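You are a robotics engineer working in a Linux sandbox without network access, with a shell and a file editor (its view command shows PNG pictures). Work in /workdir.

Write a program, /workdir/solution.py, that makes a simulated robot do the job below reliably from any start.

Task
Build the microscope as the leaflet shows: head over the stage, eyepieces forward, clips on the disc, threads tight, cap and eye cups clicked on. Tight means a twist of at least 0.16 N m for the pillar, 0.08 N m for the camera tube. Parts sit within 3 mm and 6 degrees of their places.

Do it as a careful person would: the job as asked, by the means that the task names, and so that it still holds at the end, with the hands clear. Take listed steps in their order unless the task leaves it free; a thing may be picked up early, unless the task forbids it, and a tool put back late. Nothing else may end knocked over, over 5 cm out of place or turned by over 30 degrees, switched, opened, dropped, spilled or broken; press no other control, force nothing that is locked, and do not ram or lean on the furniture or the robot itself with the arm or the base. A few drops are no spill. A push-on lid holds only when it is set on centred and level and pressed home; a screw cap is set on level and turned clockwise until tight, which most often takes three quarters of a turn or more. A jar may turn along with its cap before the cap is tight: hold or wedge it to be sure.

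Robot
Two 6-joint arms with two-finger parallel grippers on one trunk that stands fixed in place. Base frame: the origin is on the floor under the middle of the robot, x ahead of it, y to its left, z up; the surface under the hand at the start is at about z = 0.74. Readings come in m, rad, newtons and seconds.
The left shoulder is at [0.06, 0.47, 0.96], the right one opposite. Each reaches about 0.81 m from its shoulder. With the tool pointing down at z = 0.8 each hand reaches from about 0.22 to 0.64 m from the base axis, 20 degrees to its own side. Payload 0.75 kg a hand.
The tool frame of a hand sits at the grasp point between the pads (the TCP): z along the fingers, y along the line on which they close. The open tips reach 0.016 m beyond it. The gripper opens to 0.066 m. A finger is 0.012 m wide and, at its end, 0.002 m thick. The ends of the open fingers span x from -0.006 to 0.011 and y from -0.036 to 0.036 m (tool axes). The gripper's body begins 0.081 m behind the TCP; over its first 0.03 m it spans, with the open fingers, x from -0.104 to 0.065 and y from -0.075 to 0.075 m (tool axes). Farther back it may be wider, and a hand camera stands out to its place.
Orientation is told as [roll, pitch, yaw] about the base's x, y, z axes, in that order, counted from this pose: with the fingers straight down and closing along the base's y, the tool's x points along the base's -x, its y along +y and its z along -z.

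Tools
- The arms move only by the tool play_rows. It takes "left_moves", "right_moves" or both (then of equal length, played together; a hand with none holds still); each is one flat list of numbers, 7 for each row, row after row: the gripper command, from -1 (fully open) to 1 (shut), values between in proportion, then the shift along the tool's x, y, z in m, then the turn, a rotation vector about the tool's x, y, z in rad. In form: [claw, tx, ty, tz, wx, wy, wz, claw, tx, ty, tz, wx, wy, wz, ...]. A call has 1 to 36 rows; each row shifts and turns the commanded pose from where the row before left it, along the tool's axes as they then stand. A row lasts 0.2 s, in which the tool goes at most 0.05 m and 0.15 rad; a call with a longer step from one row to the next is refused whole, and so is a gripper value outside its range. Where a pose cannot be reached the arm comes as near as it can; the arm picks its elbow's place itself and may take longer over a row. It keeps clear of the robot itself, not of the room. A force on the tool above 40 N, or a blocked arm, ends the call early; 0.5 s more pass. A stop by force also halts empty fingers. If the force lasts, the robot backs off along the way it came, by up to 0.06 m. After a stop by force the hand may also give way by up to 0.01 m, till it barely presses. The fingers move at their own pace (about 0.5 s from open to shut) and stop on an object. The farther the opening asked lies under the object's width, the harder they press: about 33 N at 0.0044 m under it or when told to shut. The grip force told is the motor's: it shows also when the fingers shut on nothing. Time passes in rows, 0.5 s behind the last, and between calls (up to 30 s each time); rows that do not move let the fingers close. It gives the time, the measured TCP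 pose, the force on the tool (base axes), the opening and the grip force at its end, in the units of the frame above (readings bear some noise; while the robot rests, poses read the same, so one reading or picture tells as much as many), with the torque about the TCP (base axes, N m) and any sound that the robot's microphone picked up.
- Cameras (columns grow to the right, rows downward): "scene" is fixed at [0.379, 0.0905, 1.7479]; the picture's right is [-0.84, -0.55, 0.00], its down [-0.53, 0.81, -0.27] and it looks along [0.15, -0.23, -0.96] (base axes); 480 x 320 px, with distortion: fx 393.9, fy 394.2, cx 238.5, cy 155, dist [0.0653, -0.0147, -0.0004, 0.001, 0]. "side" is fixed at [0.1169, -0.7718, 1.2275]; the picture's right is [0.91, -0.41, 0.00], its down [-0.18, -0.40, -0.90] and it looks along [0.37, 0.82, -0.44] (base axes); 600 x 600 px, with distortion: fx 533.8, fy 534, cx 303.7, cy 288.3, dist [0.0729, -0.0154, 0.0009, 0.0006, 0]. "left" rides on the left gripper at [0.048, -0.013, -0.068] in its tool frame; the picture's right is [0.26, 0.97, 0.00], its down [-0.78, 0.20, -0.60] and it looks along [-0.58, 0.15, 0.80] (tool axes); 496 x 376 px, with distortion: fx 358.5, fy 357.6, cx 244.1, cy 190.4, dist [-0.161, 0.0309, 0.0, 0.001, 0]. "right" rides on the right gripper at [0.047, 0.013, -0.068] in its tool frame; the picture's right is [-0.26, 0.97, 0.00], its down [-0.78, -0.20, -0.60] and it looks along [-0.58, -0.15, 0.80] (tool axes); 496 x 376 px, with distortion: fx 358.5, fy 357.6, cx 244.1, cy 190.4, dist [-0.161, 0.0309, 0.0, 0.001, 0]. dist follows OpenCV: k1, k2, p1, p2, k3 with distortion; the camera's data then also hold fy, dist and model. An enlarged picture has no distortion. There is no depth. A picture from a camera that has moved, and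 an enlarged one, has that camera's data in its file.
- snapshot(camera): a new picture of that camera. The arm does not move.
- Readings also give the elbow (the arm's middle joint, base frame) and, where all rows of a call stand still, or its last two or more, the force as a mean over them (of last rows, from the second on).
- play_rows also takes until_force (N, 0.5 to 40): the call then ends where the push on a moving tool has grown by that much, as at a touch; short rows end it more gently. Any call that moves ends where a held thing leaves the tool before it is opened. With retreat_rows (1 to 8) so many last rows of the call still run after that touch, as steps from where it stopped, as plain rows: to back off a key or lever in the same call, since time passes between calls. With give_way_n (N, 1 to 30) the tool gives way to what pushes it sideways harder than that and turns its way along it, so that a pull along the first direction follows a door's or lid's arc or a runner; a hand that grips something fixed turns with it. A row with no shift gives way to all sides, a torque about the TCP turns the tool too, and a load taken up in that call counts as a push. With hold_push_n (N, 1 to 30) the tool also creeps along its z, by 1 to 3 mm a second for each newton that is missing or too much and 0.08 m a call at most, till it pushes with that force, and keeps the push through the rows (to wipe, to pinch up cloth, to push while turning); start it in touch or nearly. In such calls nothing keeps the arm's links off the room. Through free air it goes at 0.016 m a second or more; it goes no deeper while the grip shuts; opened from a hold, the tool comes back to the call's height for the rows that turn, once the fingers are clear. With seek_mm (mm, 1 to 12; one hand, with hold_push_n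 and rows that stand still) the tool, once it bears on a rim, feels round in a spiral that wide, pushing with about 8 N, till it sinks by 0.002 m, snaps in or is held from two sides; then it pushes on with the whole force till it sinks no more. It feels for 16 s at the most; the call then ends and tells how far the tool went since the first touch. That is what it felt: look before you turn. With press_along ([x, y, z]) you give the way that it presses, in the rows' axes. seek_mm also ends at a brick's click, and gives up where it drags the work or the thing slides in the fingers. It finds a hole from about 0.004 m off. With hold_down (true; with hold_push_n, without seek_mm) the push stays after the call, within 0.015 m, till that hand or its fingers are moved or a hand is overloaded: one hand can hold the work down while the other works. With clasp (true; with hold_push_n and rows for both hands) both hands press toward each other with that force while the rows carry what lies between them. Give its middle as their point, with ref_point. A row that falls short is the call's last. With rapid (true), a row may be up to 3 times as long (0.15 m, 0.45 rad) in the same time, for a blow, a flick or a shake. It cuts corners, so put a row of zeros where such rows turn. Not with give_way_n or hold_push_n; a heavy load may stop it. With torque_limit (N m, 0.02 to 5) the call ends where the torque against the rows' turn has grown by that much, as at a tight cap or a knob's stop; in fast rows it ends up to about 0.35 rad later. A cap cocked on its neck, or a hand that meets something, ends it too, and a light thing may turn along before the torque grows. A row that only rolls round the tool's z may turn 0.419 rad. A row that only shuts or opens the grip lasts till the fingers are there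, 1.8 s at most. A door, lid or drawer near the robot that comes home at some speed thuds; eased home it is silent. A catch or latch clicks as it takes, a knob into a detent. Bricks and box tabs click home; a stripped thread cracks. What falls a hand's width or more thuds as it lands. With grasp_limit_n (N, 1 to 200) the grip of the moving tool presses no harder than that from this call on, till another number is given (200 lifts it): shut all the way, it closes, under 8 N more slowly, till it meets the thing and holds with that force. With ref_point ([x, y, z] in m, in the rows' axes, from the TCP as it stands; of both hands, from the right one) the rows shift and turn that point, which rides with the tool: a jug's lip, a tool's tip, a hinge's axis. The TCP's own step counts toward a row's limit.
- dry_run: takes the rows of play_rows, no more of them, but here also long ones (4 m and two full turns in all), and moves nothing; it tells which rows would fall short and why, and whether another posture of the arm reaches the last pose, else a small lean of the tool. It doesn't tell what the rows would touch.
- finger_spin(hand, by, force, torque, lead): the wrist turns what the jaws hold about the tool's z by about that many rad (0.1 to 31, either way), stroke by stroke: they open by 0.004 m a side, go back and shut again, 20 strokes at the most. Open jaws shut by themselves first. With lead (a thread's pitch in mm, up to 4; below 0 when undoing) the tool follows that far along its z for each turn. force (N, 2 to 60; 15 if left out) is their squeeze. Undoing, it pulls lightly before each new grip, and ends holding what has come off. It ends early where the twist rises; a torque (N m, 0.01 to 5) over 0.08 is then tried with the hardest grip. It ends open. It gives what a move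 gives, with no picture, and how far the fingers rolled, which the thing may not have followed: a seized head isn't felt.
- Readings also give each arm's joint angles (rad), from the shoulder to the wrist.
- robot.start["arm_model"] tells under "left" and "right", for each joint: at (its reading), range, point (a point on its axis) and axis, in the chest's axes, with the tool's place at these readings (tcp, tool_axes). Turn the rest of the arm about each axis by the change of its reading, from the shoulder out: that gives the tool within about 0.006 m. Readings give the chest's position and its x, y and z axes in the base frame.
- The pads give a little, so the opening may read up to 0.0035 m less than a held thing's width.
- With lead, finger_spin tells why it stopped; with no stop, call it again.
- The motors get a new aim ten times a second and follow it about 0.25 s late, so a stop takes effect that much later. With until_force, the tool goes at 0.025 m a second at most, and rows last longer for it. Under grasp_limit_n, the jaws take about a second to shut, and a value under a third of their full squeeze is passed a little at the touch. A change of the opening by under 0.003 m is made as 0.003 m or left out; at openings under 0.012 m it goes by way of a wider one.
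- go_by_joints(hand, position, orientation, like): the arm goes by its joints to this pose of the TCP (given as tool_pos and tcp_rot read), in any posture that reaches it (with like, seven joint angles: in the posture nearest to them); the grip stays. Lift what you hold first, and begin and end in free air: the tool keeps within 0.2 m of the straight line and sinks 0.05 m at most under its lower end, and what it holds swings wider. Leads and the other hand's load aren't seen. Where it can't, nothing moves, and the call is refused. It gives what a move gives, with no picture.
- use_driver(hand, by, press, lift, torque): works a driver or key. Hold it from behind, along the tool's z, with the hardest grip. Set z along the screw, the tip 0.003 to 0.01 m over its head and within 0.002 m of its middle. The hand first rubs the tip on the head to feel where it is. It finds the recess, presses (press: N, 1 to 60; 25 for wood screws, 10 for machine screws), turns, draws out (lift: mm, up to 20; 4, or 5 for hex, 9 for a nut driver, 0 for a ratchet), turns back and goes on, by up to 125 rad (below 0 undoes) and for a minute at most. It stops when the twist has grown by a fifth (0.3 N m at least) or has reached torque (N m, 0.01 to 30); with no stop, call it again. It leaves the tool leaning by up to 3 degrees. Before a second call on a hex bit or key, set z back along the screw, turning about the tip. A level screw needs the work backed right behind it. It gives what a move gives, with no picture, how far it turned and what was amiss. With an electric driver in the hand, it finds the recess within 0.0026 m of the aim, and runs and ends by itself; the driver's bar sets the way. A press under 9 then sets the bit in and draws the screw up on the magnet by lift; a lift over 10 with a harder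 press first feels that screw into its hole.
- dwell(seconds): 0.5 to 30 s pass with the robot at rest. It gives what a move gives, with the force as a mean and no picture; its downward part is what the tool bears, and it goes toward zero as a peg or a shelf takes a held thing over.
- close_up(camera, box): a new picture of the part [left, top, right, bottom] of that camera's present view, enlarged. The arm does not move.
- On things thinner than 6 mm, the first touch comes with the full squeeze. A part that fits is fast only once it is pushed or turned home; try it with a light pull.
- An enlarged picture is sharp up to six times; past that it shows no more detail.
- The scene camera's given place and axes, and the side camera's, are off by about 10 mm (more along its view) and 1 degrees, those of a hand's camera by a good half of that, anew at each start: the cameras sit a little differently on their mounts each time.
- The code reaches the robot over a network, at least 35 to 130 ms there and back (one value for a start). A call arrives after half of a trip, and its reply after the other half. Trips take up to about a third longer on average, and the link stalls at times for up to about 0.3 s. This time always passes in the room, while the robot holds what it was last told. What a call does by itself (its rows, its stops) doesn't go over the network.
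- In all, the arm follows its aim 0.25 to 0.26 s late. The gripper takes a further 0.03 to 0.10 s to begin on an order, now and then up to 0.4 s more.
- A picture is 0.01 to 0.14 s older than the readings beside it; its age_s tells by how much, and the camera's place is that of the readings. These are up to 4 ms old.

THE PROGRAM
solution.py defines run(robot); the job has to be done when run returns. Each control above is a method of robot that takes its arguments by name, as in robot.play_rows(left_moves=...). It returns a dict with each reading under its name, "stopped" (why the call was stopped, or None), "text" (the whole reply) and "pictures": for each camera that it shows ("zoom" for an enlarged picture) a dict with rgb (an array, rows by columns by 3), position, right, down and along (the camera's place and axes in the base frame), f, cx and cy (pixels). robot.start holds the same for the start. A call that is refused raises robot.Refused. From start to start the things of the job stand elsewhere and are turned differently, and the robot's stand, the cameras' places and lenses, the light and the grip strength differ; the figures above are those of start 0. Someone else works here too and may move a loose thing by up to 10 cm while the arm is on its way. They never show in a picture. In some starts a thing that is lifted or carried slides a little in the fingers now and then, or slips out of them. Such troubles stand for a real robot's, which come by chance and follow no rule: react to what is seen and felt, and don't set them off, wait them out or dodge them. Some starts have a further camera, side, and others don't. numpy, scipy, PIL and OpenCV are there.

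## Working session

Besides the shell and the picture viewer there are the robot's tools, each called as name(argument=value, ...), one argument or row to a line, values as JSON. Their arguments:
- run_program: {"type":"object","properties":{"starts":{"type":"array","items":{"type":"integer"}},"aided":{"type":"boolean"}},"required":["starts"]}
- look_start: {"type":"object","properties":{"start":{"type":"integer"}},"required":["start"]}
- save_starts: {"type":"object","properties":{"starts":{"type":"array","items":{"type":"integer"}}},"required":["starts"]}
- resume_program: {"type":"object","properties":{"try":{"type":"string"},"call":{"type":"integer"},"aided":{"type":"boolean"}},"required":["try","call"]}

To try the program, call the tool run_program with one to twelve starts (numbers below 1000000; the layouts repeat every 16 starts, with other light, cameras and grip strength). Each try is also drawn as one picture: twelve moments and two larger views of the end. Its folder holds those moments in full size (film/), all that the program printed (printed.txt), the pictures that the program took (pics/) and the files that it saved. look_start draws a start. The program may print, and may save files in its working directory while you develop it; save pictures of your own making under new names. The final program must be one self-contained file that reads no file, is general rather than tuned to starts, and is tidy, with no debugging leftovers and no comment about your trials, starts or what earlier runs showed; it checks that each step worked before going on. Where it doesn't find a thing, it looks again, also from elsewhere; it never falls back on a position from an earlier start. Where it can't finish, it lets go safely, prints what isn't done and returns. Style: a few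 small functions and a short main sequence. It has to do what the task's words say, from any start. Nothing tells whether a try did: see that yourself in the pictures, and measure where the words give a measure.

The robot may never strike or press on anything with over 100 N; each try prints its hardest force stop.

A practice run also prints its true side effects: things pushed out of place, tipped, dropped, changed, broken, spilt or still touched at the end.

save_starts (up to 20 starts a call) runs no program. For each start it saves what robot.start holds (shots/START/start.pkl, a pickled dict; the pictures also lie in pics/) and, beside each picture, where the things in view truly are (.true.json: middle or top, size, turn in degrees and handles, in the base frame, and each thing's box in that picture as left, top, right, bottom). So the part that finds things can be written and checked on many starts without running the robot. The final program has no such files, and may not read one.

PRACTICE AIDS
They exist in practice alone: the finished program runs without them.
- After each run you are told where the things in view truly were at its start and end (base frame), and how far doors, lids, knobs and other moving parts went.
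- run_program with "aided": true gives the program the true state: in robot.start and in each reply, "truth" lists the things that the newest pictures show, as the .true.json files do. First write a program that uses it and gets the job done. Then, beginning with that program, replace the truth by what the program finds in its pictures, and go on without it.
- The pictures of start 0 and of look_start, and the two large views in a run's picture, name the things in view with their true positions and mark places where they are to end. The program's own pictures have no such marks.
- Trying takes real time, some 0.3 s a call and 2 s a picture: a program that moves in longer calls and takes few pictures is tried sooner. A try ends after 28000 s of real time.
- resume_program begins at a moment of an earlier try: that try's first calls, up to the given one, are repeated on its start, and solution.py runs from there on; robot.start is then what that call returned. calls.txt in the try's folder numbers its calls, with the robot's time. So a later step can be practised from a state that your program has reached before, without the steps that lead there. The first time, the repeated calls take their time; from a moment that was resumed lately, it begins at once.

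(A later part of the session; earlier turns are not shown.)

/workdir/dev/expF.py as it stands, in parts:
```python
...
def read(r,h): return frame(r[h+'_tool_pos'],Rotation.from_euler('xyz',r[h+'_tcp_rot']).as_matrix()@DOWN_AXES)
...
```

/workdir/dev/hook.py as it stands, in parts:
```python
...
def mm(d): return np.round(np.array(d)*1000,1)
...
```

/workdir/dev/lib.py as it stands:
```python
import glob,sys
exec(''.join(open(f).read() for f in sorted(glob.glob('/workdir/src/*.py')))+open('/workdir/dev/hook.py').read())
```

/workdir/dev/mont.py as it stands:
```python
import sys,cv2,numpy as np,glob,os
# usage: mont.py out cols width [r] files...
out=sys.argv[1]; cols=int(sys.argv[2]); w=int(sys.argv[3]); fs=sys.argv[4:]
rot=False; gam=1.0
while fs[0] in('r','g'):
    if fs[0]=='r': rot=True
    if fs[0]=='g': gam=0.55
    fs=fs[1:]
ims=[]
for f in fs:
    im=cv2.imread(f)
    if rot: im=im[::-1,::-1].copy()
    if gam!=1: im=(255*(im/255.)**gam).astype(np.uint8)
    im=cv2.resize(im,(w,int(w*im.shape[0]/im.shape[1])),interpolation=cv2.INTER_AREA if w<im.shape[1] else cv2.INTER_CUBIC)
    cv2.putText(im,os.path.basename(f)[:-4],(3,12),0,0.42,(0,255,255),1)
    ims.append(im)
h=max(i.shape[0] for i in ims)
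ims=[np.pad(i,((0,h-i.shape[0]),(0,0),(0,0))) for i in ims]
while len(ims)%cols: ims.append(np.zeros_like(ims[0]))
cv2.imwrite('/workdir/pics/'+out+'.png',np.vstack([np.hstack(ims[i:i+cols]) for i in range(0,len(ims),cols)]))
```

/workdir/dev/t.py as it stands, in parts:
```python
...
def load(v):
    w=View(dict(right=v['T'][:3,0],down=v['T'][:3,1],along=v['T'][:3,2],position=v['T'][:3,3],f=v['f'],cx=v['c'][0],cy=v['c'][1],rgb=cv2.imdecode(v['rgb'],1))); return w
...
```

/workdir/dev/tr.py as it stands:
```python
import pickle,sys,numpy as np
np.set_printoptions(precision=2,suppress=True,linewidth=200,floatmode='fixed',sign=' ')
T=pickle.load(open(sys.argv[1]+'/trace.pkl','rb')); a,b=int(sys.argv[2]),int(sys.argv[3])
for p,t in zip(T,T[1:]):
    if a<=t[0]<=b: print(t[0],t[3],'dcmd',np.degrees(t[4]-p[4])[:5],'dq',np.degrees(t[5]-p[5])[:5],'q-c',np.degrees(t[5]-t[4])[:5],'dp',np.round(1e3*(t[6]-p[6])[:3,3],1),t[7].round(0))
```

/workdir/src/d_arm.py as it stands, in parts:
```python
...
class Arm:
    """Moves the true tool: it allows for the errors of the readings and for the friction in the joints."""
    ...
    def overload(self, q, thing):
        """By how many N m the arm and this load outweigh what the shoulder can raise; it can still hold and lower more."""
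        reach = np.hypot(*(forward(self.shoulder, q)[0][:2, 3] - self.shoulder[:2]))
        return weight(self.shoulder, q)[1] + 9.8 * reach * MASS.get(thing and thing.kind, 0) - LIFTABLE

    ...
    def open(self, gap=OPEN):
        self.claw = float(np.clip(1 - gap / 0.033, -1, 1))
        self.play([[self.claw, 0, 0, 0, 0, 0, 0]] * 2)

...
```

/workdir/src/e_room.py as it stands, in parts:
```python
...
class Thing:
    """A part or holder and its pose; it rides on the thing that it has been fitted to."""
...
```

```bash
cd /workdir; ls runs | tail -4; tail -22 runs/037_start0/log.txt | cut -c1-170; echo; tail -18 runs/037_start5/log.txt | cut -c1-170
```

```text
036_start5
037_start0
037_start13
037_start5
[193 289s]  hold clip v36 q0.74 [-0.6  0.1  0.1 -0.2  0.  -0.7] gap 11.7
[193 289s] TROUBLE a place is out of the left arm's reach
[193 289s] CRASH Traceback (most recent call last):
  File "solution.py", line 1364, in run
    try: main(robot)
         ~~~~^^^^^^^
  File "solution.py", line 1460, in main
    if sum(t.kind==step.kind for t in step.target.riders)<1+step.name.startswith('right') or step.kind=='cup' and not step.target.riders: place(room,step)
                                                                                                                                          ~~~~~^^^^^^^^^^^
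  File "solution.py", line 1438, in place
    heard=sum(a.sounds for a in room.arms); arm,seat=fetch(room,step); enter(room,arm,step,seat); break
                                                     ~~~~~^^^^^^^^^^^
  File "solution.py", line 1149, in fetch
    set_down(room, way.arm, station.rate(way)[1])
    ~~~~~~~~^^^^^^^^^^^^^^^^^^^^^^^^^^^^^^^^^^^^^
  File "solution.py", line 1087, in set_down
    come_down(room, arm, T @ inv(arm.hold), -UP, 0.018)
    ~~~~~~~~~^^^^^^^^^^^^^^^^^^^^^^^^^^^^^^^^^^^^^^^^^^
  File "solution.py", line 1071, in come_down
    raise Trouble(f"a place is out of the {arm.name} arm's reach")
<run_path>.Trouble: a place is out of the left arm's reach


    try: main(robot)
         ~~~~^^^^^^^
  File "solution.py", line 1460, in main
    if sum(t.kind==step.kind for t in step.target.riders)<1+step.name.startswith('right') or step.kind=='cup' and not step.target.riders: place(room,step)
                                                                                                                                          ~~~~~^^^^^^^^^^^
  File "solution.py", line 1438, in place
    heard=sum(a.sounds for a in room.arms); arm,seat=fetch(room,step); enter(room,arm,step,seat); break
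                                                     ~~~~~^^^^^^^^^^^
  File "solution.py", line 1149, in fetch
    set_down(room, way.arm, station.rate(way)[1])
    ~~~~~~~~^^^^^^^^^^^^^^^^^^^^^^^^^^^^^^^^^^^^^
  File "solution.py", line 1087, in set_down
    come_down(room, arm, T @ inv(arm.hold), -UP, 0.018)
    ~~~~~~~~~^^^^^^^^^^^^^^^^^^^^^^^^^^^^^^^^^^^^^^^^^^
  File "solution.py", line 1071, in come_down
    raise Trouble(f"a place is out of the {arm.name} arm's reach")
<run_path>.Trouble: a place is out of the left arm's reach
```

```bash
cd /workdir && sed -n '/STEP pillar$/,$p' runs/037_start13/log.txt | grep -v "run_up off" | cut -c1-165
```

```text
[191 286s] ==== STEP pillar
[191 286s] plan pillar direct L70^ h0 [-21  63  52 -81  49 -70] [-37  71  33 -72  38 -89] cost 3.0 cpu 1.7
[195 299s]  locate pillar v39 q0.49 [ 0.2  0.  -0.8 -0.   0.  -0. ] at [631.2  97.  747.2]
[197 301s]  locate pillar v40 q0.46 [ 0.4 -0.3  0.1  0.   0.  -0. ] at [631.6  96.7 747.3]
[206 309s]  feed 8 miss [-0.  -0.6  0.6] [-0.4 -0.5  0.3] F [-4.5  3.9  1.1]
[209 313s]  hold pillar v41 q0.49 [-1.2  0.5  0.1  0.1  0.4  0. ] gap 21.4
[211 316s]  hold pillar v42 q0.54 [-0.1 -0.   0.4 -0.1  0.   0. ] gap 21.4
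[211 316s]  locate base v42 q0.63 [ 1.3 -0.6  0.3  0.  -0.   0. ] at [514.9 -59.1 740. ]
[213 319s]  feed 0 miss [ 4.6  1.1 -4.9] [-0.8 -0.7 -0.1] F [ 1.8 -1.2 -0.8]
[214 319s]  hold pillar v43 q0.52 [-0.2  0.1  0.1 -0.   0.1  0. ] gap 21.4
[214 319s]  locate base v43 q0.51 [ 0.1 -0.2  0.2 -0.   0.  -0. ] at [515.  -59.3 740.2]
[224 328s]  feed 10 miss [ 1.  -0.2 -0.4] [-0.4 -0.3 -0.2] F [-1.6  1.5 -1.5]
[227 333s]  feed 2 miss [ 2.5  2.1 -6. ] [-0.3  0.1 -0. ] F [ 1.5 -1.5 -1.7]
[228 333s]  hold pillar v44 q0.53 [ 0.  -0.  -0.1  0.  -0.  -0. ] gap 21.4
[228 333s]  locate base v44 q0.47 [-0.3  0.2 -0.1  0.   0.  -0. ] at [514.7 -59.1 740.1]
[234 338s]  feed 6 miss [ 0.9  0.6 -0.4] [-0.2  0.2 -0. ] F [ 1.9 -1.2 -2.1]
[238 343s]  feed 3 miss [ 2.3  0.9 -3.3] [-0.6 -0.3 -0. ] F [-3.6  1.4 -0.7]
[239 343s]  hold pillar v45 q0.53 [-0. -0. -0.  0.  0.  0.] gap 21.4
[239 343s]  locate base v45 q0.44 [-0.4  0.1  0.1 -0.   0.  -0. ] at [514.3 -59.  740.2]
[245 349s]  feed 6 miss [-0.8 -0.4  1.2] [-0.2  0.  -0.2] F [ 2.6 -1.7  0.2]
[253 356s]  drive 8 of 9.9 5 N got 6.9 [ 1.1  0.3 -6.4  0.   0.2  0.3] F [-7.   5.8  1.4] 
[256 359s]  locate base v46 q0.52 [ 0.5 -1.1  0.4 -0.  -0.   0.2] at [514.9 -60.1 740.6]
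[256 359s]  locate pillar v46 q0.51 [ 0.4  0.9  0.6 -1.2  0.1 -0. ] at [587.  -60.2 772.7]
[256 359s] OFFSET [ 0.4  0.9  5.1 -1.2  0.1  0. ]
[258 359s]   TRUE base [514. -59. 740.] yaw -1.0 tilt 0 z [0.74, 0.779]
[258 359s]   TRUE pillar [586. -59. 772.] yaw -15.0 tilt 0 z [0.772, 0.95]
[258 359s] CHECKPOINT pillar call 258
[262 372s]  locate base v47 q0.94 [-2.8  0.8 -0.6  0.   0.   0.1] at [512.1 -59.3 740. ]
[266 380s] stroke 0 [-0.1  1.6  5.  -0.1 -0.1  0. ] [3.8 1.5 0.4] [ 0.11 -0.04  0.04] 27.1
[268 380s]   TRUE base [514. -59. 740.] yaw -1.0 tilt 0 z [0.74, 0.779]
[268 380s]   TRUE pillar [585. -61. 771.] yaw -73.0 tilt 0 z [0.771, 0.949]
[270 383s] back [ 0.02 -0.07 -0.03]
[271 383s]  locate base v48 q0.94 [-0.1  0.   0.   0.  -0.  -0.3] at [512.  -59.3 740. ]
[274 390s] stroke 1 [ 0.5  1.6  5.1 -0.  -0.3  0.4] [2.6 0.1 0.5] [ 0.23 -0.04  0.03] 27.4
[276 390s]   TRUE base [513. -59. 740.] yaw -1.0 tilt 0 z [0.74, 0.779]
[276 390s]   TRUE pillar [585. -61. 771.] yaw 227.0 tilt 0 z [0.771, 0.949]
[278 393s] back [ 0.03 -0.05 -0.03]
[279 393s]  locate base v49 q0.93 [-0.7 -0.7 -0.1 -0.   0.  -0.2] at [511.4 -60.  740. ]
[282 400s] stroke 2 [ 0.2  0.8  4.  -0.  -0.3  0.2] [ 0.1 -0.2 -0.1] [0.24 0.03 0.03] 27.1
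[284 400s]   TRUE base [513. -60. 740.] yaw -1.0 tilt 0 z [0.74, 0.779]
[284 400s]   TRUE pillar [585. -61. 771.] yaw 167.0 tilt 0 z [0.771, 0.949]
[286 404s] back [ 0.02 -0.07 -0.03]
[287 404s]  locate base v50 q0.94 [-0.2 -0.1 -0.   0.   0.  -0.1] at [511.2 -60.1 739.9]
[290 410s] stroke 3 [ 0.4  1.3  4.6  0.1 -0.5  0.1] [-1.6 -2.8 -1.1] [ 0.24 -0.09  0.04] 27.1
[292 410s]   TRUE base [512. -60. 740.] yaw -2.0 tilt 0 z [0.74, 0.779]
[292 410s]   TRUE pillar [584. -62. 771.] yaw 110.0 tilt 0 z [0.771, 0.949]
[294 414s] back [-0.04 -0.11 -0.05]
[295 414s]  locate base v51 q0.94 [-0.6 -0.6 -0.  -0.   0.  -0.2] at [510.6 -60.7 739.9]
[298 420s] stroke 4 [ 1.5  1.5  4.9  0.  -0.6  0.1] [-4.8 -4.   0. ] [0.14 0.04 0.06] 27.1
[300 420s]   TRUE base [511. -60. 740.] yaw -2.0 tilt 0 z [0.74, 0.779]
[300 420s]   TRUE pillar [583. -62. 770.] yaw 51.0 tilt 0 z [0.77, 0.948]
[302 424s] back [ 0.01 -0.06 -0.03]
[303 424s]  locate base v52 q0.94 [-0.   0.5  0.   0.   0.  -0.2] at [510.5 -60.2 739.9]
[306 430s] stroke 5 [ 1.1  1.5  3.7  0.1 -0.1 -0.4] [3.8 1.2 0.2] [ 0.09 -0.17  0.03] 27.1
[308 430s]   TRUE base [511. -60. 740.] yaw -2.0 tilt 0 z [0.74, 0.779]
[308 430s]   TRUE pillar [583. -63. 770.] yaw -9.0 tilt 0 z [0.77, 0.948]
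[310 433s] back [ 0.01 -0.06  0.02]
[311 433s]  locate base v53 q0.95 [-1.4 -0.4 -0.1 -0.   0.  -0.1] at [509.1 -60.6 739.9]
[314 440s] stroke 6 [ 0.7  1.6  4.2  0.1 -0.3  0.2] [ 2.5  0.1 -0.2] [ 0.29 -0.09  0.02] 27.1
[316 440s]   TRUE base [511. -61. 740.] yaw -2.0 tilt 0 z [0.74, 0.779]
[316 440s]   TRUE pillar [582. -63. 770.] yaw -67.0 tilt 0 z [0.77, 0.948]
[318 444s] back [ 0.07 -0.06  0.  ]
[319 444s]  locate base v54 q0.93 [-0.7 -0.7 -0.1 -0.   0.  -0.1] at [508.4 -61.3 739.8]
[322 450s] stroke 7 [-0.3  2.3  5.   0.1 -0.3  0.3] [ 3.4  1.2 -0.2] [0.25 0.02 0.01] 27.4
[324 450s]   TRUE base [510. -61. 740.] yaw -2.0 tilt 0 z [0.74, 0.779]
[324 450s]   TRUE pillar [582. -64. 770.] yaw 236.0 tilt 0 z [0.77, 0.948]
[326 453s] back [ 0.01 -0.04  0.  ]
[327 453s]  locate base v55 q0.94 [-0.3 -0.3 -0.  -0.   0.  -0.2] at [508.2 -61.6 739.8]
[330 460s] stroke 8 [ 0.6  1.8  3.9  0.2 -0.2 -0.6] [ 4.   0.8 -0.1] [ 0.07 -0.09  0.05] 27.1
[332 460s]   TRUE base [509. -62. 740.] yaw -2.0 tilt 0 z [0.74, 0.779]
[332 460s]   TRUE pillar [581. -65. 769.] yaw 177.0 tilt 0 z [0.769, 0.948]
[334 463s] back [ 0.04 -0.07 -0.02]
[335 463s]  locate base v56 q0.95 [-0.6  0.5  0.   0.   0.  -0.2] at [507.6 -61.  739.8]
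[338 470s] stroke 9 [-0.1  1.7  3.6  0.2 -0.3 -0.2] [-1.3 -3.5 -0.4] [0.1  0.05 0.06] 27.1
[340 470s]   TRUE base [509. -62. 740.] yaw -2.0 tilt 0 z [0.74, 0.779]
[340 470s]   TRUE pillar [581. -65. 769.] yaw 117.0 tilt 0 z [0.769, 0.947]
[342 473s] back [ 0.   -0.13 -0.04]
[343 473s]  locate base v57 q0.92 [-0.1 -1.2 -0.1 -0.   0.  -0.2] at [507.5 -62.2 739.7]
[346 479s] stroke 10 [ 1.9  1.9  3.7  0.4 -0.5  0.2] [-4.2 -4.   0.2] [0.12 0.09 0.  ] 27.4
[348 479s]   TRUE base [508. -62. 740.] yaw -3.0 tilt 0 z [0.74, 0.779]
[348 479s]   TRUE pillar [580. -65. 769.] yaw 58.0 tilt 0 z [0.769, 0.947]
[350 483s] back [-0.01 -0.07 -0.05]
[351 483s]  locate base v58 q0.95 [-1.2  0.2 -0.  -0.   0.  -0. ] at [506.4 -62.  739.7]
[354 489s] stroke 11 [ 0.4  2.5  3.6  0.1 -0.3  0.3] [2.3 1.1 0.3] [0.18 0.08 0.08] 27.1
[356 489s]   TRUE base [508. -62. 740.] yaw -3.0 tilt 0 z [0.74, 0.779]
[356 489s]   TRUE pillar [580. -66. 769.] yaw 1.0 tilt 0 z [0.769, 0.947]
[358 493s] back [ 0.   -0.05 -0.01]
[359 493s]  locate base v59 q0.93 [ 0.6 -0.1  0.  -0.   0.  -0.3] at [507.  -62.1 739.7]
[362 499s] stroke 12 [ 1.2  1.9  3.2  0.  -0.3  0. ] [-2.1 -2.9 -0.9] [0.14 0.05 0.07] 27.1
[364 499s]   TRUE base [507. -63. 740.] yaw -3.0 tilt 0 z [0.74, 0.779]
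[364 499s]   TRUE pillar [579. -66. 769.] yaw -57.0 tilt 0 z [0.769, 0.947]
[366 502s] back [ 0.05 -0.09 -0.01]
[367 502s]  locate base v60 q0.95 [-0.2  0.3  0.   0.   0.  -0.1] at [506.7 -61.8 739.7]
[370 509s] stroke 13 [-0.   2.   3.2 -0.  -0.1  0.4] [-0.2 -0.1  0. ] [ 0.29 -0.02  0.06] 27.4
[372 509s]   TRUE base [507. -63. 740.] yaw -3.0 tilt 0 z [0.74, 0.779]
[372 509s]   TRUE pillar [579. -67. 768.] yaw 245.0 tilt 0 z [0.768, 0.946]
[374 512s] back [ 0.03 -0.08 -0.01]
[375 512s]  locate base v61 q0.94 [-0.6 -0.3 -0.   0.  -0.  -0.1] at [506.1 -62.1 739.7]
[378 519s] stroke 14 [-0.1  1.6  3.6 -0.1 -0.4  0.3] [-1.3 -2.2  0.4] [ 0.34 -0.03  0.05] 27.1
[380 519s]   TRUE base [507. -63. 740.] yaw -3.0 tilt 0 z [0.74, 0.779]
[380 519s]   TRUE pillar [579. -67. 768.] yaw 188.0 tilt 0 z [0.768, 0.946]
[382 522s] back [ 0.03 -0.07 -0.03]
[383 522s]  locate base v62 q0.92 [ 0.5 -0.1  0.  -0.  -0.  -0.1] at [506.7 -62.2 739.7]
[386 528s] stroke 15 [ 0.8  1.9  4.4  0.1 -0.4  0. ] [-0.5 -1.5  0.9] [0.16 0.03 0.05] 27.1
[388 528s]   TRUE base [507. -63. 740.] yaw -3.0 tilt 0 z [0.74, 0.779]
[388 528s]   TRUE pillar [579. -67. 768.] yaw 131.0 tilt 0 z [0.768, 0.946]
[390 532s] back [-0.04 -0.05 -0.03]
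[391 532s]  locate base v63 q0.94 [-0.8 -0.8 -0.1 -0.   0.  -0.1] at [505.8 -63.  739.6]
[394 538s] stroke 16 [ 0.5  1.6  3.4 -0.  -0.2  0.3] [ 3.3  0.9 -0.3] [0.28 0.02 0.05] 27.4
[396 538s]   TRUE base [507. -63. 740.] yaw -3.0 tilt 0 z [0.74, 0.779]
[396 538s]   TRUE pillar [578. -67. 768.] yaw 73.0 tilt 0 z [0.768, 0.946]
[398 542s] back [-0.01 -0.08  0.  ]
[399 542s]  locate base v64 q0.94 [-0.3  0.5  0.   0.   0.  -0.1] at [505.5 -62.5 739.6]
[402 548s] stroke 17 [ 0.1  1.8  3.8  0.2 -0.3 -0. ] [ 0.6 -1.5  0.5] [ 0.19 -0.13  0.03] 27.4
[404 548s]   TRUE base [506. -63. 740.] yaw -3.0 tilt 0 z [0.74, 0.779]
[404 548s]   TRUE pillar [578. -68. 767.] yaw 16.0 tilt 0 z [0.767, 0.945]
[406 551s] back [ 0.04 -0.08 -0.03]
[407 551s]  locate base v65 q0.94 [-0.2  0.1 -0.   0.   0.  -0.1] at [505.3 -62.4 739.6]
[410 558s] stroke 18 [ 1.6  3.   3.1  0.3 -0.4 -0. ] [-4.  -4.2 -1. ] [0.19 0.06 0.17] 27.6
[412 558s]   TRUE base [506. -64. 740.] yaw -4.0 tilt 0 z [0.74, 0.779]
[412 558s]   TRUE pillar [578. -68. 767.] yaw -18.0 tilt 0 z [0.767, 0.945]
[414 561s] back [ 0.   -0.06 -0.03]
[415 561s]  locate base v66 q0.94 [-1.1 -1.3 -0.1 -0.   0.  -0.2] at [504.2 -63.7 739.5]
[418 567s] stroke 19 [ 0.6  2.4  1.4  0.4 -0.1  0. ] [-1.5 -4.   0.5] [0.16 0.03 0.22] 27.4
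[420 567s]   TRUE base [505. -64. 740.] yaw -4.0 tilt 0 z [0.74, 0.779]
[420 567s]   TRUE pillar [577. -69. 767.] yaw -19.0 tilt 0 z [0.767, 0.945]
[422 571s] back [-0.03 -0.11 -0.03]
[423 571s]  locate base v67 q0.94 [ 0.8  0.4  0.1  0.  -0.  -0. ] at [505.  -63.3 739.6]
[426 577s] stroke 20 [ 1.9  2.8  2.6  0.3 -0.2 -0.3] [-0.2 -1.9  0.5] [ 0.12 -0.02  0.18] 27.4
[428 577s]   TRUE base [505. -64. 740.] yaw -4.0 tilt 0 z [0.74, 0.779]
[428 577s]   TRUE pillar [577. -69. 767.] yaw -19.0 tilt 0 z [0.767, 0.945]
[430 580s] back [ 0.01 -0.04 -0.03]
[431 580s]  locate base v68 q0.94 [-1.  -1.  -0.1 -0.   0.  -0.3] at [504.  -64.3 739.5]
[434 587s] stroke 21 [ 0.9  2.   3.1  0.4 -0.1  0.1] [-3.1 -4.   0.8] [0.2  0.12 0.14] 27.6
[436 587s]   TRUE base [505. -65. 740.] yaw -4.0 tilt 0 z [0.74, 0.779]
[436 587s]   TRUE pillar [576. -70. 767.] yaw -19.0 tilt 0 z [0.767, 0.945]
[438 590s] back [ 0.02 -0.06 -0.02]
[439 590s]  locate base v69 q0.94 [-0.4  0.3  0.   0.   0.  -0.1] at [503.6 -64.  739.5]
[442 596s] stroke 22 [ 1.3  2.8  2.3  0.5 -0.2 -0.2] [-2. -4.  0.] [0.18 0.06 0.19] 27.6
[444 596s]   TRUE base [504. -65. 740.] yaw -4.0 tilt 0 z [0.74, 0.779]
[444 596s]   TRUE pillar [576. -71. 767.] yaw -19.0 tilt 0 z [0.767, 0.945]
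[446 600s] back [-0.01 -0.11 -0.03]
[447 600s]  locate base v70 q0.94 [-0.6 -0.9 -0.1 -0.   0.  -0.4] at [503.  -64.9 739.5]
[450 606s] stroke 23 [ 1.3  2.5  2.8  0.6 -0.4 -0. ] [-4.9 -5.9  0.5] [0.13 0.05 0.15] 27.6
[452 606s]   TRUE base [503. -66. 740.] yaw -5.0 tilt 0 z [0.74, 0.779]
[452 606s]   TRUE pillar [575. -72. 767.] yaw -20.0 tilt 0 z [0.767, 0.945]
[454 610s] back [-0.02 -0.08  0.01]
[455 610s]  locate base v71 q0.94 [-0.9  0.2 -0.   0.   0.  -0.3] at [502.2 -64.6 739.4]
[458 616s] stroke 24 [ 0.9  2.6  3.1  0.6 -0.4 -0.2] [-4.2 -5.1 -0.3] [ 0.16 -0.02  0.2 ] 27.6
[460 616s]   TRUE base [502. -66. 740.] yaw -5.0 tilt 0 z [0.74, 0.779]
[460 616s]   TRUE pillar [574. -73. 767.] yaw -20.0 tilt 0 z [0.767, 0.945]
[462 619s] back [ 0.02 -0.05 -0.01]
[463 619s]  locate base v72 q0.93 [-0.5 -0.1 -0.   0.   0.  -0.3] at [501.7 -64.7 739.4]
[466 626s] stroke 25 [ 0.2  2.1  2.9  0.5 -0.1 -0. ] [-1.9 -4.4  1.1] [ 0.16 -0.02  0.21] 27.4
[468 626s]   TRUE base [502. -66. 740.] yaw -5.0 tilt 0 z [0.74, 0.779]
[468 626s]   TRUE pillar [573. -73. 767.] yaw -20.0 tilt 0 z [0.767, 0.945]
[470 630s] back [-0.04 -0.05 -0.02]
[471 630s]  locate base v73 q0.94 [-0.9 -0.4 -0.  -0.   0.  -0.3] at [500.8 -65.1 739.4]
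[474 636s] stroke 26 [ 0.   2.9  3.   0.6 -0.6 -0.1] [-3.9 -5.4  0. ] [0.15 0.01 0.25] 27.4
[476 636s]   TRUE base [501. -67. 740.] yaw -6.0 tilt 0 z [0.74, 0.779]
[476 636s]   TRUE pillar [573. -74. 767.] yaw -20.0 tilt 0 z [0.767, 0.945]
[478 640s] back [ 0.02 -0.1  -0.07]
[481 642s]   TRUE base [501. -67. 740.] yaw -6.0 tilt 0 z [0.74, 0.779]
[481 642s]   TRUE arm [ 665.1 -222.3  740. ] yaw 10.0 tilt 0 z [0.74, 0.792]
[481 642s]   TRUE pillar [573. -74. 767.] yaw -20.0 tilt 0 z [0.767, 0.945]
[481 642s] CHECKPOINT pillar_screwed call 481
[481 642s] ==== STEP stop collar
[481 642s] plan collar direct R30^ h0 [50 54 81 36 57 52] [  40   55   53  -10   41 -158] cost 2.1 cpu 1.0
[484 650s]  locate collar v74 q0.84 [ 0.9 -0.3 -1.  -0.   0.   0. ] at [261.9 -69.3 739. ]
[486 652s]  locate collar v75 q0.84 [-0.2  0.5 -0.2 -0.   0.   0. ] at [261.7 -68.8 738.8]
[495 660s]  feed 8 miss [ 0.   0.7 -0.5] [ 0.  -0.   0.1] F [1.5 1.5 1.6]
[498 665s]  hold collar v76 q0.79 [ 1.2 -0.6  1.4 -0.3  0.4 -0. ] gap 36.1
[501 676s]  hold collar v77 q0.90 [-0.  -0.   0.   0.1  0.   0. ] gap 36.1
[501 676s]  locate pillar v77 q0.81 [ 1.1 -1.9 -0.1  0.   0.   0. ] at [573.4 -73.7 766.3]
[505 682s]  feed 2 miss [ 0.2  3.2 -5.6] [ 0.4 -0.3  0.3] F [-0.4 -0.4  1.6]
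[506 682s]  hold collar v78 q0.82 [-0.  -0.   0.1  0.1  0.1 -0. ] gap 36.1
[506 682s]  locate pillar v78 q0.89 [-0.2 -0.2  0.2  0.  -0.  -0. ] at [573.3 -73.8 766.5]
[510 686s]  feed 4 miss [0.8 0.9 1.3] [ 0.5 -0.7  0.3] F [-3.7 -2.5 -0.3]
[513 690s]  feed 2 miss [-0.   2.8 -5.5] [ 0.5 -0.4  0.3] F [-0.8 -0.5  0.4]
[514 690s]  hold collar v79 q0.82 [-0.   0.   0.   0.1  0.1 -0. ] gap 36.1
[514 690s]  locate pillar v79 q0.89 [ 0.   0.1  0.  -0.   0.   0. ] at [573.3 -73.7 766.5]
[518 693s]  feed 4 miss [1.  0.3 1.9] [ 0.6 -0.6  0.3] F [-3.2 -2.5 -0.4]
[555 724s]  drive 37 of 88.2 6 N got 84.7 [  1.5  -1.5 -84.7   0.3  -1.   -0.2] F [-1.2  0.3  3. ] 
[558 727s]  locate pillar v80 q0.69 [-0.  -0.5  1.9  0.  -0.  -0. ] at [573.2 -74.2 768.4]
[558 727s]  locate collar v80 q0.91 [ 0.3  0.3 -1.1 -0.2  0.2  0. ] at [573.6 -73.9 852.3]
[558 727s] OFFSET [ 0.3  0.3 -1.1 -0.2  0.1  0. ]
[560 727s]   TRUE collar [573. -74. 852.] yaw 219.0 tilt 0 z [0.852, 0.866]
[560 727s]   TRUE pillar [573. -74. 767.] yaw -20.0 tilt 0 z [0.767, 0.945]
[560 727s] CHECKPOINT stop_collar call 560
[560 727s] ==== STEP focus arm
[560 727s] plan arm direct R55^ h0 [  33   51   96 -139   22  -26] [ 49  50  65 -62  39 -92] cost 1.1 cpu 0.9
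[563 738s]  locate arm v81 q0.04 [0. 0. 0. 0. 0. 0.] at [ 576.1 -201.5  740. ]
[563 738s] TROUBLE the arm is not where it was
[569 751s] plan arm direct R35^ h0 [  25   60   61  -18   24 -150] [  40   48   57  -10   38 -160] cost 1.5 cpu 0.9
[573 763s]  locate arm v82 q0.80 [ 1.3 -0.6  0.4  0.   0.  -0.2] at [ 666.5 -222.9  740.4]
[575 765s]  locate arm v83 q0.74 [ 0.3 -0.1  0.4  0.  -0.1 -0. ] at [ 666.8 -223.   740.9]
[584 773s]  feed 8 miss [ 0.3  0.6 -0.4] [-0.1 -0.2  0.4] F [-4.9 -2.2  1.4]
[587 778s]  hold arm v84 q0.66 [-0.5 -0.1 -0.5  0.1 -0.1  0.3] gap 39.8
[589 784s]  hold arm v85 q0.66 [ 0.1  0.   0.   0.1 -0.1 -0. ] gap 39.8
[589 784s]  locate pillar v85 q0.81 [-0.6  0.3 -0.7 -0.  -0.   0. ] at [572.7 -73.9 767.6]
[593 790s]  feed 2 miss [ 2.2  0.6 -5.8] [ 0.4 -0.3  0.4] F [-1.1 -0.7 -3. ]
[594 790s]  hold arm v86 q0.67 [ 0.   0.  -0.   0.1 -0.1 -0. ] gap 39.8
[594 790s]  locate pillar v86 q0.00 [0. 0. 0. 0. 0. 0.] at [572.7 -73.9 767.6]
[599 795s]  feed 5 miss [ 0.  -0.2  0.2] [ 0.3 -0.2  0.3] F [-0.6 -1.9 -2.6]
[629 820s]  drive 30 of 75.9 11 N got 73.6 [  1.5  -1.2 -72.9   0.4  -0.7  -0.3] F [-6.7 -5.7  2.5] 
[633 827s]  locate pillar v87 q0.83 [ 0.3  0.2  0.  -0.   0.  -0. ] at [572.9 -73.7 767.7]
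[633 827s]  locate arm v87 q0.69 [ 0.2  0.3 -0.2  0.1 -0.8 -1. ] at [573.2 -73.4 866.5]
[633 827s] OFFSET [ 0.2  0.3 -0.2  0.2 -0.8 -1. ]
[635 827s]   TRUE arm [572.6 -73.8 864. ] yaw -7.0 tilt 1 z [0.864, 0.918]
[635 827s]   TRUE pillar [573. -74. 767.] yaw -20.0 tilt 0 z [0.767, 0.945]
[635 827s] CHECKPOINT focus_arm call 635
[635 827s] ==== STEP pillar cap
[635 827s] plan cap direct R30^ h0 [48 50 88 30 60 38] [  40   51   44   -7   54 -161] cost 1.5 cpu 0.9
[639 840s]  locate cap v88 q0.88 [ 0.6  0.2 -0.9 -0.   0.   0. ] at [ 248.6 -125.8  739.1]
[641 842s]  locate cap v89 q0.89 [-0.1 -0.   0.  -0.  -0.   0. ] at [ 248.5 -125.8  739.2]
[650 850s]  feed 8 miss [ 0.9 -0.2 -0.8] [-0.3  0.2  0.4] F [1.3 1.2 1. ]
[653 854s]  hold cap v90 q0.87 [ 0.2  0.   0.1 -0.1 -0.  -0. ] gap 25.1
[656 865s]  hold cap v91 q0.91 [-0. -0.  0.  0.  0. -0.] gap 25.1
[656 865s]  locate pillar v91 q0.84 [ 0.6  0.1 -0.3 -0.   0.  -0. ] at [573.5 -73.6 767.4]
[659 868s]  feed 1 miss [-0.3  4.5 -6.9] [ 0.5 -0.5  0.2] F [-1.8 -1.6  0.8]
[660 868s]  hold cap v92 q0.94 [-0.  0.  0.  0.  0. -0.] gap 25.1
[660 868s]  locate pillar v92 q0.00 [0. 0. 0. 0. 0. 0.] at [573.5 -73.6 767.4]
[666 874s]  feed 6 miss [0.4 0.9 1.9] [ 0.6 -0.6  0.2] F [-1.5 -1.4  0.8]
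[669 878s]  feed 2 miss [ 0.3  3.2 -4.9] [ 0.5 -0.1 -0. ] F [-3.  -2.7  0.3]
[670 878s]  hold cap v93 q0.94 [-0.  0. -0.  0.  0. -0.] gap 25.1
[670 878s]  locate pillar v93 q0.00 [0. 0. 0. 0. 0. 0.] at [573.5 -73.6 767.4]
[674 881s]  feed 4 miss [0.9 1.  0.4] [ 0.5 -0.4 -0. ] F [-1.3 -3.2  0.2]
[677 885s]  feed 2 miss [ 0.8  3.3 -6. ] [ 0.1 -0.2  0.4] F [-0.1 -0.4  0. ]
[678 885s]  hold cap v94 q0.94 [-0.  0. -0.  0.  0. -0.] gap 25.1
[678 885s]  locate pillar v94 q0.00 [0. 0. 0. 0. 0. 0.] at [573.5 -73.6 767.4]
[683 889s]  feed 5 miss [0.8 1.  1.1] [ 0.3 -0.3  0.4] F [-3.  -3.  -0.1]
[686 894s]  feed 2 miss [-0.3  2.5 -7.5] [ 0.2 -0.2  0.2] F [0.7 0.4 1.4]
[687 894s]  hold cap v95 q0.94 [-0.  0.  0.  0.  0. -0.] gap 25.1
[687 894s]  locate pillar v95 q0.00 [0. 0. 0. 0. 0. 0.] at [573.5 -73.6 767.4]
[690 896s]  feed 3 miss [ 0.9  1.1 -0.1] [ 0.5 -0.5  0.3] F [-3.3 -2.1 -0.2]
[693 900s]  feed 2 miss [-0.9  2.9 -7. ] [0.2 0.2 0.3] F [0.3 0.2 1.1]
[694 900s]  hold cap v96 q0.94 [-0.  0.  0.  0.  0. -0.] gap 25.1
[694 900s]  locate pillar v96 q0.00 [0. 0. 0. 0. 0. 0.] at [573.5 -73.6 767.4]
[700 905s]  feed 6 miss [-0.1 -0.5  1.1] [0.2 0.1 0.2] F [1.2 0.7 1.7]
[713 916s]  drive 13 of 9.9 11 N got 7.0 [ 1.3 -0.6 -5.8 -0.1 -1.1 -0.4] F [-3.2 -1.3 11.4] 
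[716 919s]  locate pillar v97 q0.00 [0. 0. 0. 0. 0. 0.] at [573.5 -73.6 767.4]
[716 919s]  locate cap v97 q0.94 [-0.   0.3  1.2  0.1 -0.  -0. ] at [573.6 -73.2 939.9]
[716 919s] OFFSET [-0.   0.3  1.5  0.1 -0.   0. ]
[718 919s]   TRUE pillar [573. -74. 767.] yaw -20.0 tilt 0 z [0.767, 0.945]
[718 919s]   TRUE cap [573. -74. 940.] yaw 233.0 tilt 0 z [0.94, 0.956]
[718 919s] CHECKPOINT pillar_cap call 718
[721 928s]  locate cap v98 q0.78 [-1.2 -0.4 -1.2  0.  -0.  -0. ] at [572.4 -73.6 938.7]
[728 936s]  feed 6 miss [-2.3  1.5 -5.4] [-0.2  0.9  0.6] F [ 2.2 -1.1 12.5]
[735 941s] TEXT heard: snap
[736 942s]  drive 8 of 16.0 30 N got 1.7 [ 0.2  1.2 -1.1  0.3 -0.1 -0.5] F [-2.4 -5.2  9.7] CLICK
[740 946s]  locate pillar v99 q0.00 [0. 0. 0. 0. 0. 0.] at [573.5 -73.6 767.4]
[740 946s]  locate cap v99 q0.80 [-1.2  0.7 -2.1  0.2 -0.3 -0. ] at [572.4 -72.8 936.6]
[740 946s] OFFSET [-1.3  0.6 -1.8  0.2 -0.3 -0. ]
[742 946s]   TRUE pillar [573. -74. 767.] yaw -20.0 tilt 0 z [0.767, 0.945]
[742 946s]   TRUE cap [573. -74. 938.] yaw 233.0 tilt 0 z [0.938, 0.954]
[742 946s] CHECKPOINT cap_pressed call 742
[742 946s] ==== STEP head
[742 946s] plan head SPOT L15^ h0 [-43  59  51  15  58 138] [-72  43  81  22  51 100] cost 0.6 cpu 7.2
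[747 973s]  locate head v100 q0.62 [-0.1  0.1  0.5 -0.  -0.   0.5] at [512.3 109.7 740.5]
[749 975s]  locate head v101 q0.61 [ 0.3  0.2  0.5 -0.1 -0.  -0.1] at [512.6 109.9 741. ]
[759 983s]  feed 9 miss [-0.1  0.2  0.5] [-0.2 -0.1 -0.3] F [-2.2  2.3  0.9]
[763 989s]  hold head v102 q0.64 [ 0.1 -0.5 -0.1 -0.3  0.   0.4] gap 57.7
[766 995s]  hold head v103 q0.61 [-0.3 -0.1 -0.2  0.   0.1 -0. ] gap 57.7
[770 1001s]  feed 3 miss [ 0.4 -0.2 -2.3] [-0.1  0.1 -0.2] F [-0.8  0.1 -4.5]
[776 1006s]  drive 6 of 8.0 2 N got 0.7 [ 0.4  0.2 -0.6  0.  -0.  -0. ] F [-1.4  2.5 -0.3] 
[778 1009s] TROUBLE no hand can bring the head to its place
[784 1034s] plan head direct R20 h0 [ 74  57  56 -19  61  82] [46 47 55 -4 56 14] cost 1.0 cpu 4.9
[787 1047s]  locate head v104 q0.75 [-0.6  0.3 -2.  -0.1 -0.3  0. ] at [259.8  47.5 738. ]
[789 1049s]  locate head v105 q0.70 [ 0.7 -0.4  0.1 -0.1 -0.1 -0.1] at [260.5  47.1 738. ]
[798 1056s]  feed 8 miss [-0.  -0.6 -0.2] [-0.4 -0.   0.1] F [ 0.3 -0.1  1.4]
[801 1061s]  hold head v106 q0.65 [-1.  -0.5  0.3 -0.4  0.2  0.4] gap 57.7
[802 1064s] STOPPED play_rows stopped in row 5 (right hand): the arm was blocked; the commanded pose is now the measured one
[802 1064s] TROUBLE the right arm was stopped on its way
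[802 1064s] CRASH Traceback (most recent call last):
  File "solution.py", line 1364, in run
    try: main(robot)
         ~~~~^^^^^^^
  File "solution.py", line 1460, in main
    if sum(t.kind==step.kind for t in step.target.riders)<1+step.name.startswith('right') or step.kind=='cup' and not step.target.riders: place(room,step)
                                                                                                                                          ~~~~~^^^^^^^^^^^
  File "solution.py", line 1438, in place
    heard=sum(a.sounds for a in room.arms); arm,seat=fetch(room,step); enter(room,arm,step,seat); break
                                                                       ~~~~~^^^^^^^^^^^^^^^^^^^^
  File "solution.py", line 1157, in enter
    room.travel(arm, best_sight(room, arm, goal(top + 0.01), target, put(top * UP, target.T @ seat)), 0.02)
    ~~~~~~~~~~~^^^^^^^^^^^^^^^^^^^^^^^^^^^^^^^^^^^^^^^^^^^^^^^^^^^^^^^^^^^^^^^^^^^^^^^^^^^^^^^^^^^^^^^^^^^^
  File "solution.py", line 737, in travel
    return arm.sweep(*stops)
           ~~~~~~~~~^^^^^^^^
  File "solution.py", line 509, in sweep
    raise Trouble(f"the {self.name} arm was stopped on its way")
<run_path>.Trouble: the right arm was stopped on its way
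```

```bash
cd /workdir && python dev/tr.py runs/037_start13 798 803; python - <<'E'
exec(open('dev/lib.py').read())
T=pickle.load(open('runs/037_start13/trace.pkl','rb')); cp=pickle.load(open('runs/037_start13/cp_cap_pressed.pkl','rb'))
for t in T:
    if t[0] in(759,761,762,765,799,800,802):
        a=Arm.__new__(Arm); a.__dict__.update(cp['arms'][t[2]=='left'][0]); print(t[0],t[2],np.degrees(t[5]),np.degrees(t[4]),'over %.2f'%a.overload(t[5],Thing('head',np.eye(4))),mm(t[6][:3,3]),t[7])
E
grep -n "gripper_force\|^80[0-2]" runs/037_start13/calls.txt | tail -4 | cut -c1-300; python dev/mont.py a 3 496 runs/037_start13/v098.jpg runs/037_start13/v099.jpg runs/037_start13/v106.jpg
```

```text
798 1 dcmd [-0.05  0.22 -0.02 -0.03 -0.20] dq [-0.01  0.23 -0.03 -0.13 -0.33] q-c [ 0.39  0.41  0.02 -0.07  0.59] dp [ 0.50  0.70 -1.80] [ 0.00 -0.00  1.00]
799 6 dcmd [ 0.00  0.00  0.00  0.00  0.00] dq [-0.07  0.03 -0.03 -0.01 -0.23] q-c [ 0.32  0.44 -0.01 -0.08  0.36] dp [ 0.70  0.60 -0.10] [-0.00 -4.00  2.00]
800 8 dcmd [ 0.04 -5.89 -2.72  0.50  4.11] dq [ 0.06 -1.72 -2.61  0.60  4.33] q-c [ 0.35  4.61  0.10  0.02  0.58] dp [  0.30   1.50  28.90] [-1.00  0.00 -8.00]
802 18 dcmd [-0.65  4.14 -1.27  1.32  1.25] dq [-1.00 -0.42 -1.44  1.32  0.73] q-c [-0.00  0.05 -0.06  0.02  0.05] dp [  6.80   1.80  10.20] [-0.00  1.00 -5.00]
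759 left [-43.1   59.12  50.76  15.17  58.2  137.13] [-42.88  58.8   50.39  15.21  57.61 137.24] over 0.52 [525.5 109.4 824.1] [-2.2  2.3  0.9]
761 left [-41.22  53.82  60.33  15.23  53.69 138.08] [-41.02  49.74  60.34  15.4   53.04 138.27] over -0.05 [519.1 137.7 826.7] [ 5.2 -4.2 -6.4]
762 left [-41.21  51.14  58.93  14.59  57.66 139.2 ] [-41.11  47.16  58.16  14.78  57.63 139.06] over -0.13 [518.5 137.8 857.9] [ 1.1 -1.2 -7.6]
765 left [-70.84  41.83  79.52  20.9   54.45 102.2 ] [-70.91  41.04  79.54  21.3   54.11 102.36] over -1.78 [280.1  44.8 840.8] [ 0.2 -0.7 -4.7]
799 right [ 74.45  56.85  56.16 -19.76  60.38  82.88] [ 74.13  56.4   56.17 -19.68  60.02  82.72] over 0.07 [268.6  48.7 819.4] [-0.2 -4.   2.2]
800 right [ 74.51  55.13  53.55 -19.16  64.71  81.78] [ 74.17  50.51  53.45 -19.18  64.13  81.26] over 0.08 [268.9  50.3 848.3] [-0.6  0.2 -8.4]
802 right [ 73.51  54.7   52.12 -17.84  65.43  78.41] [ 73.51  54.66  52.18 -17.85  65.38  78.45] over 0.13 [275.7  52.1 858.6] [-0.4  1.4 -4.8]
800:800 1060.7 s play_rows
801:801 1060.9 s close_up
802:802 1064.0 s play_rows
```

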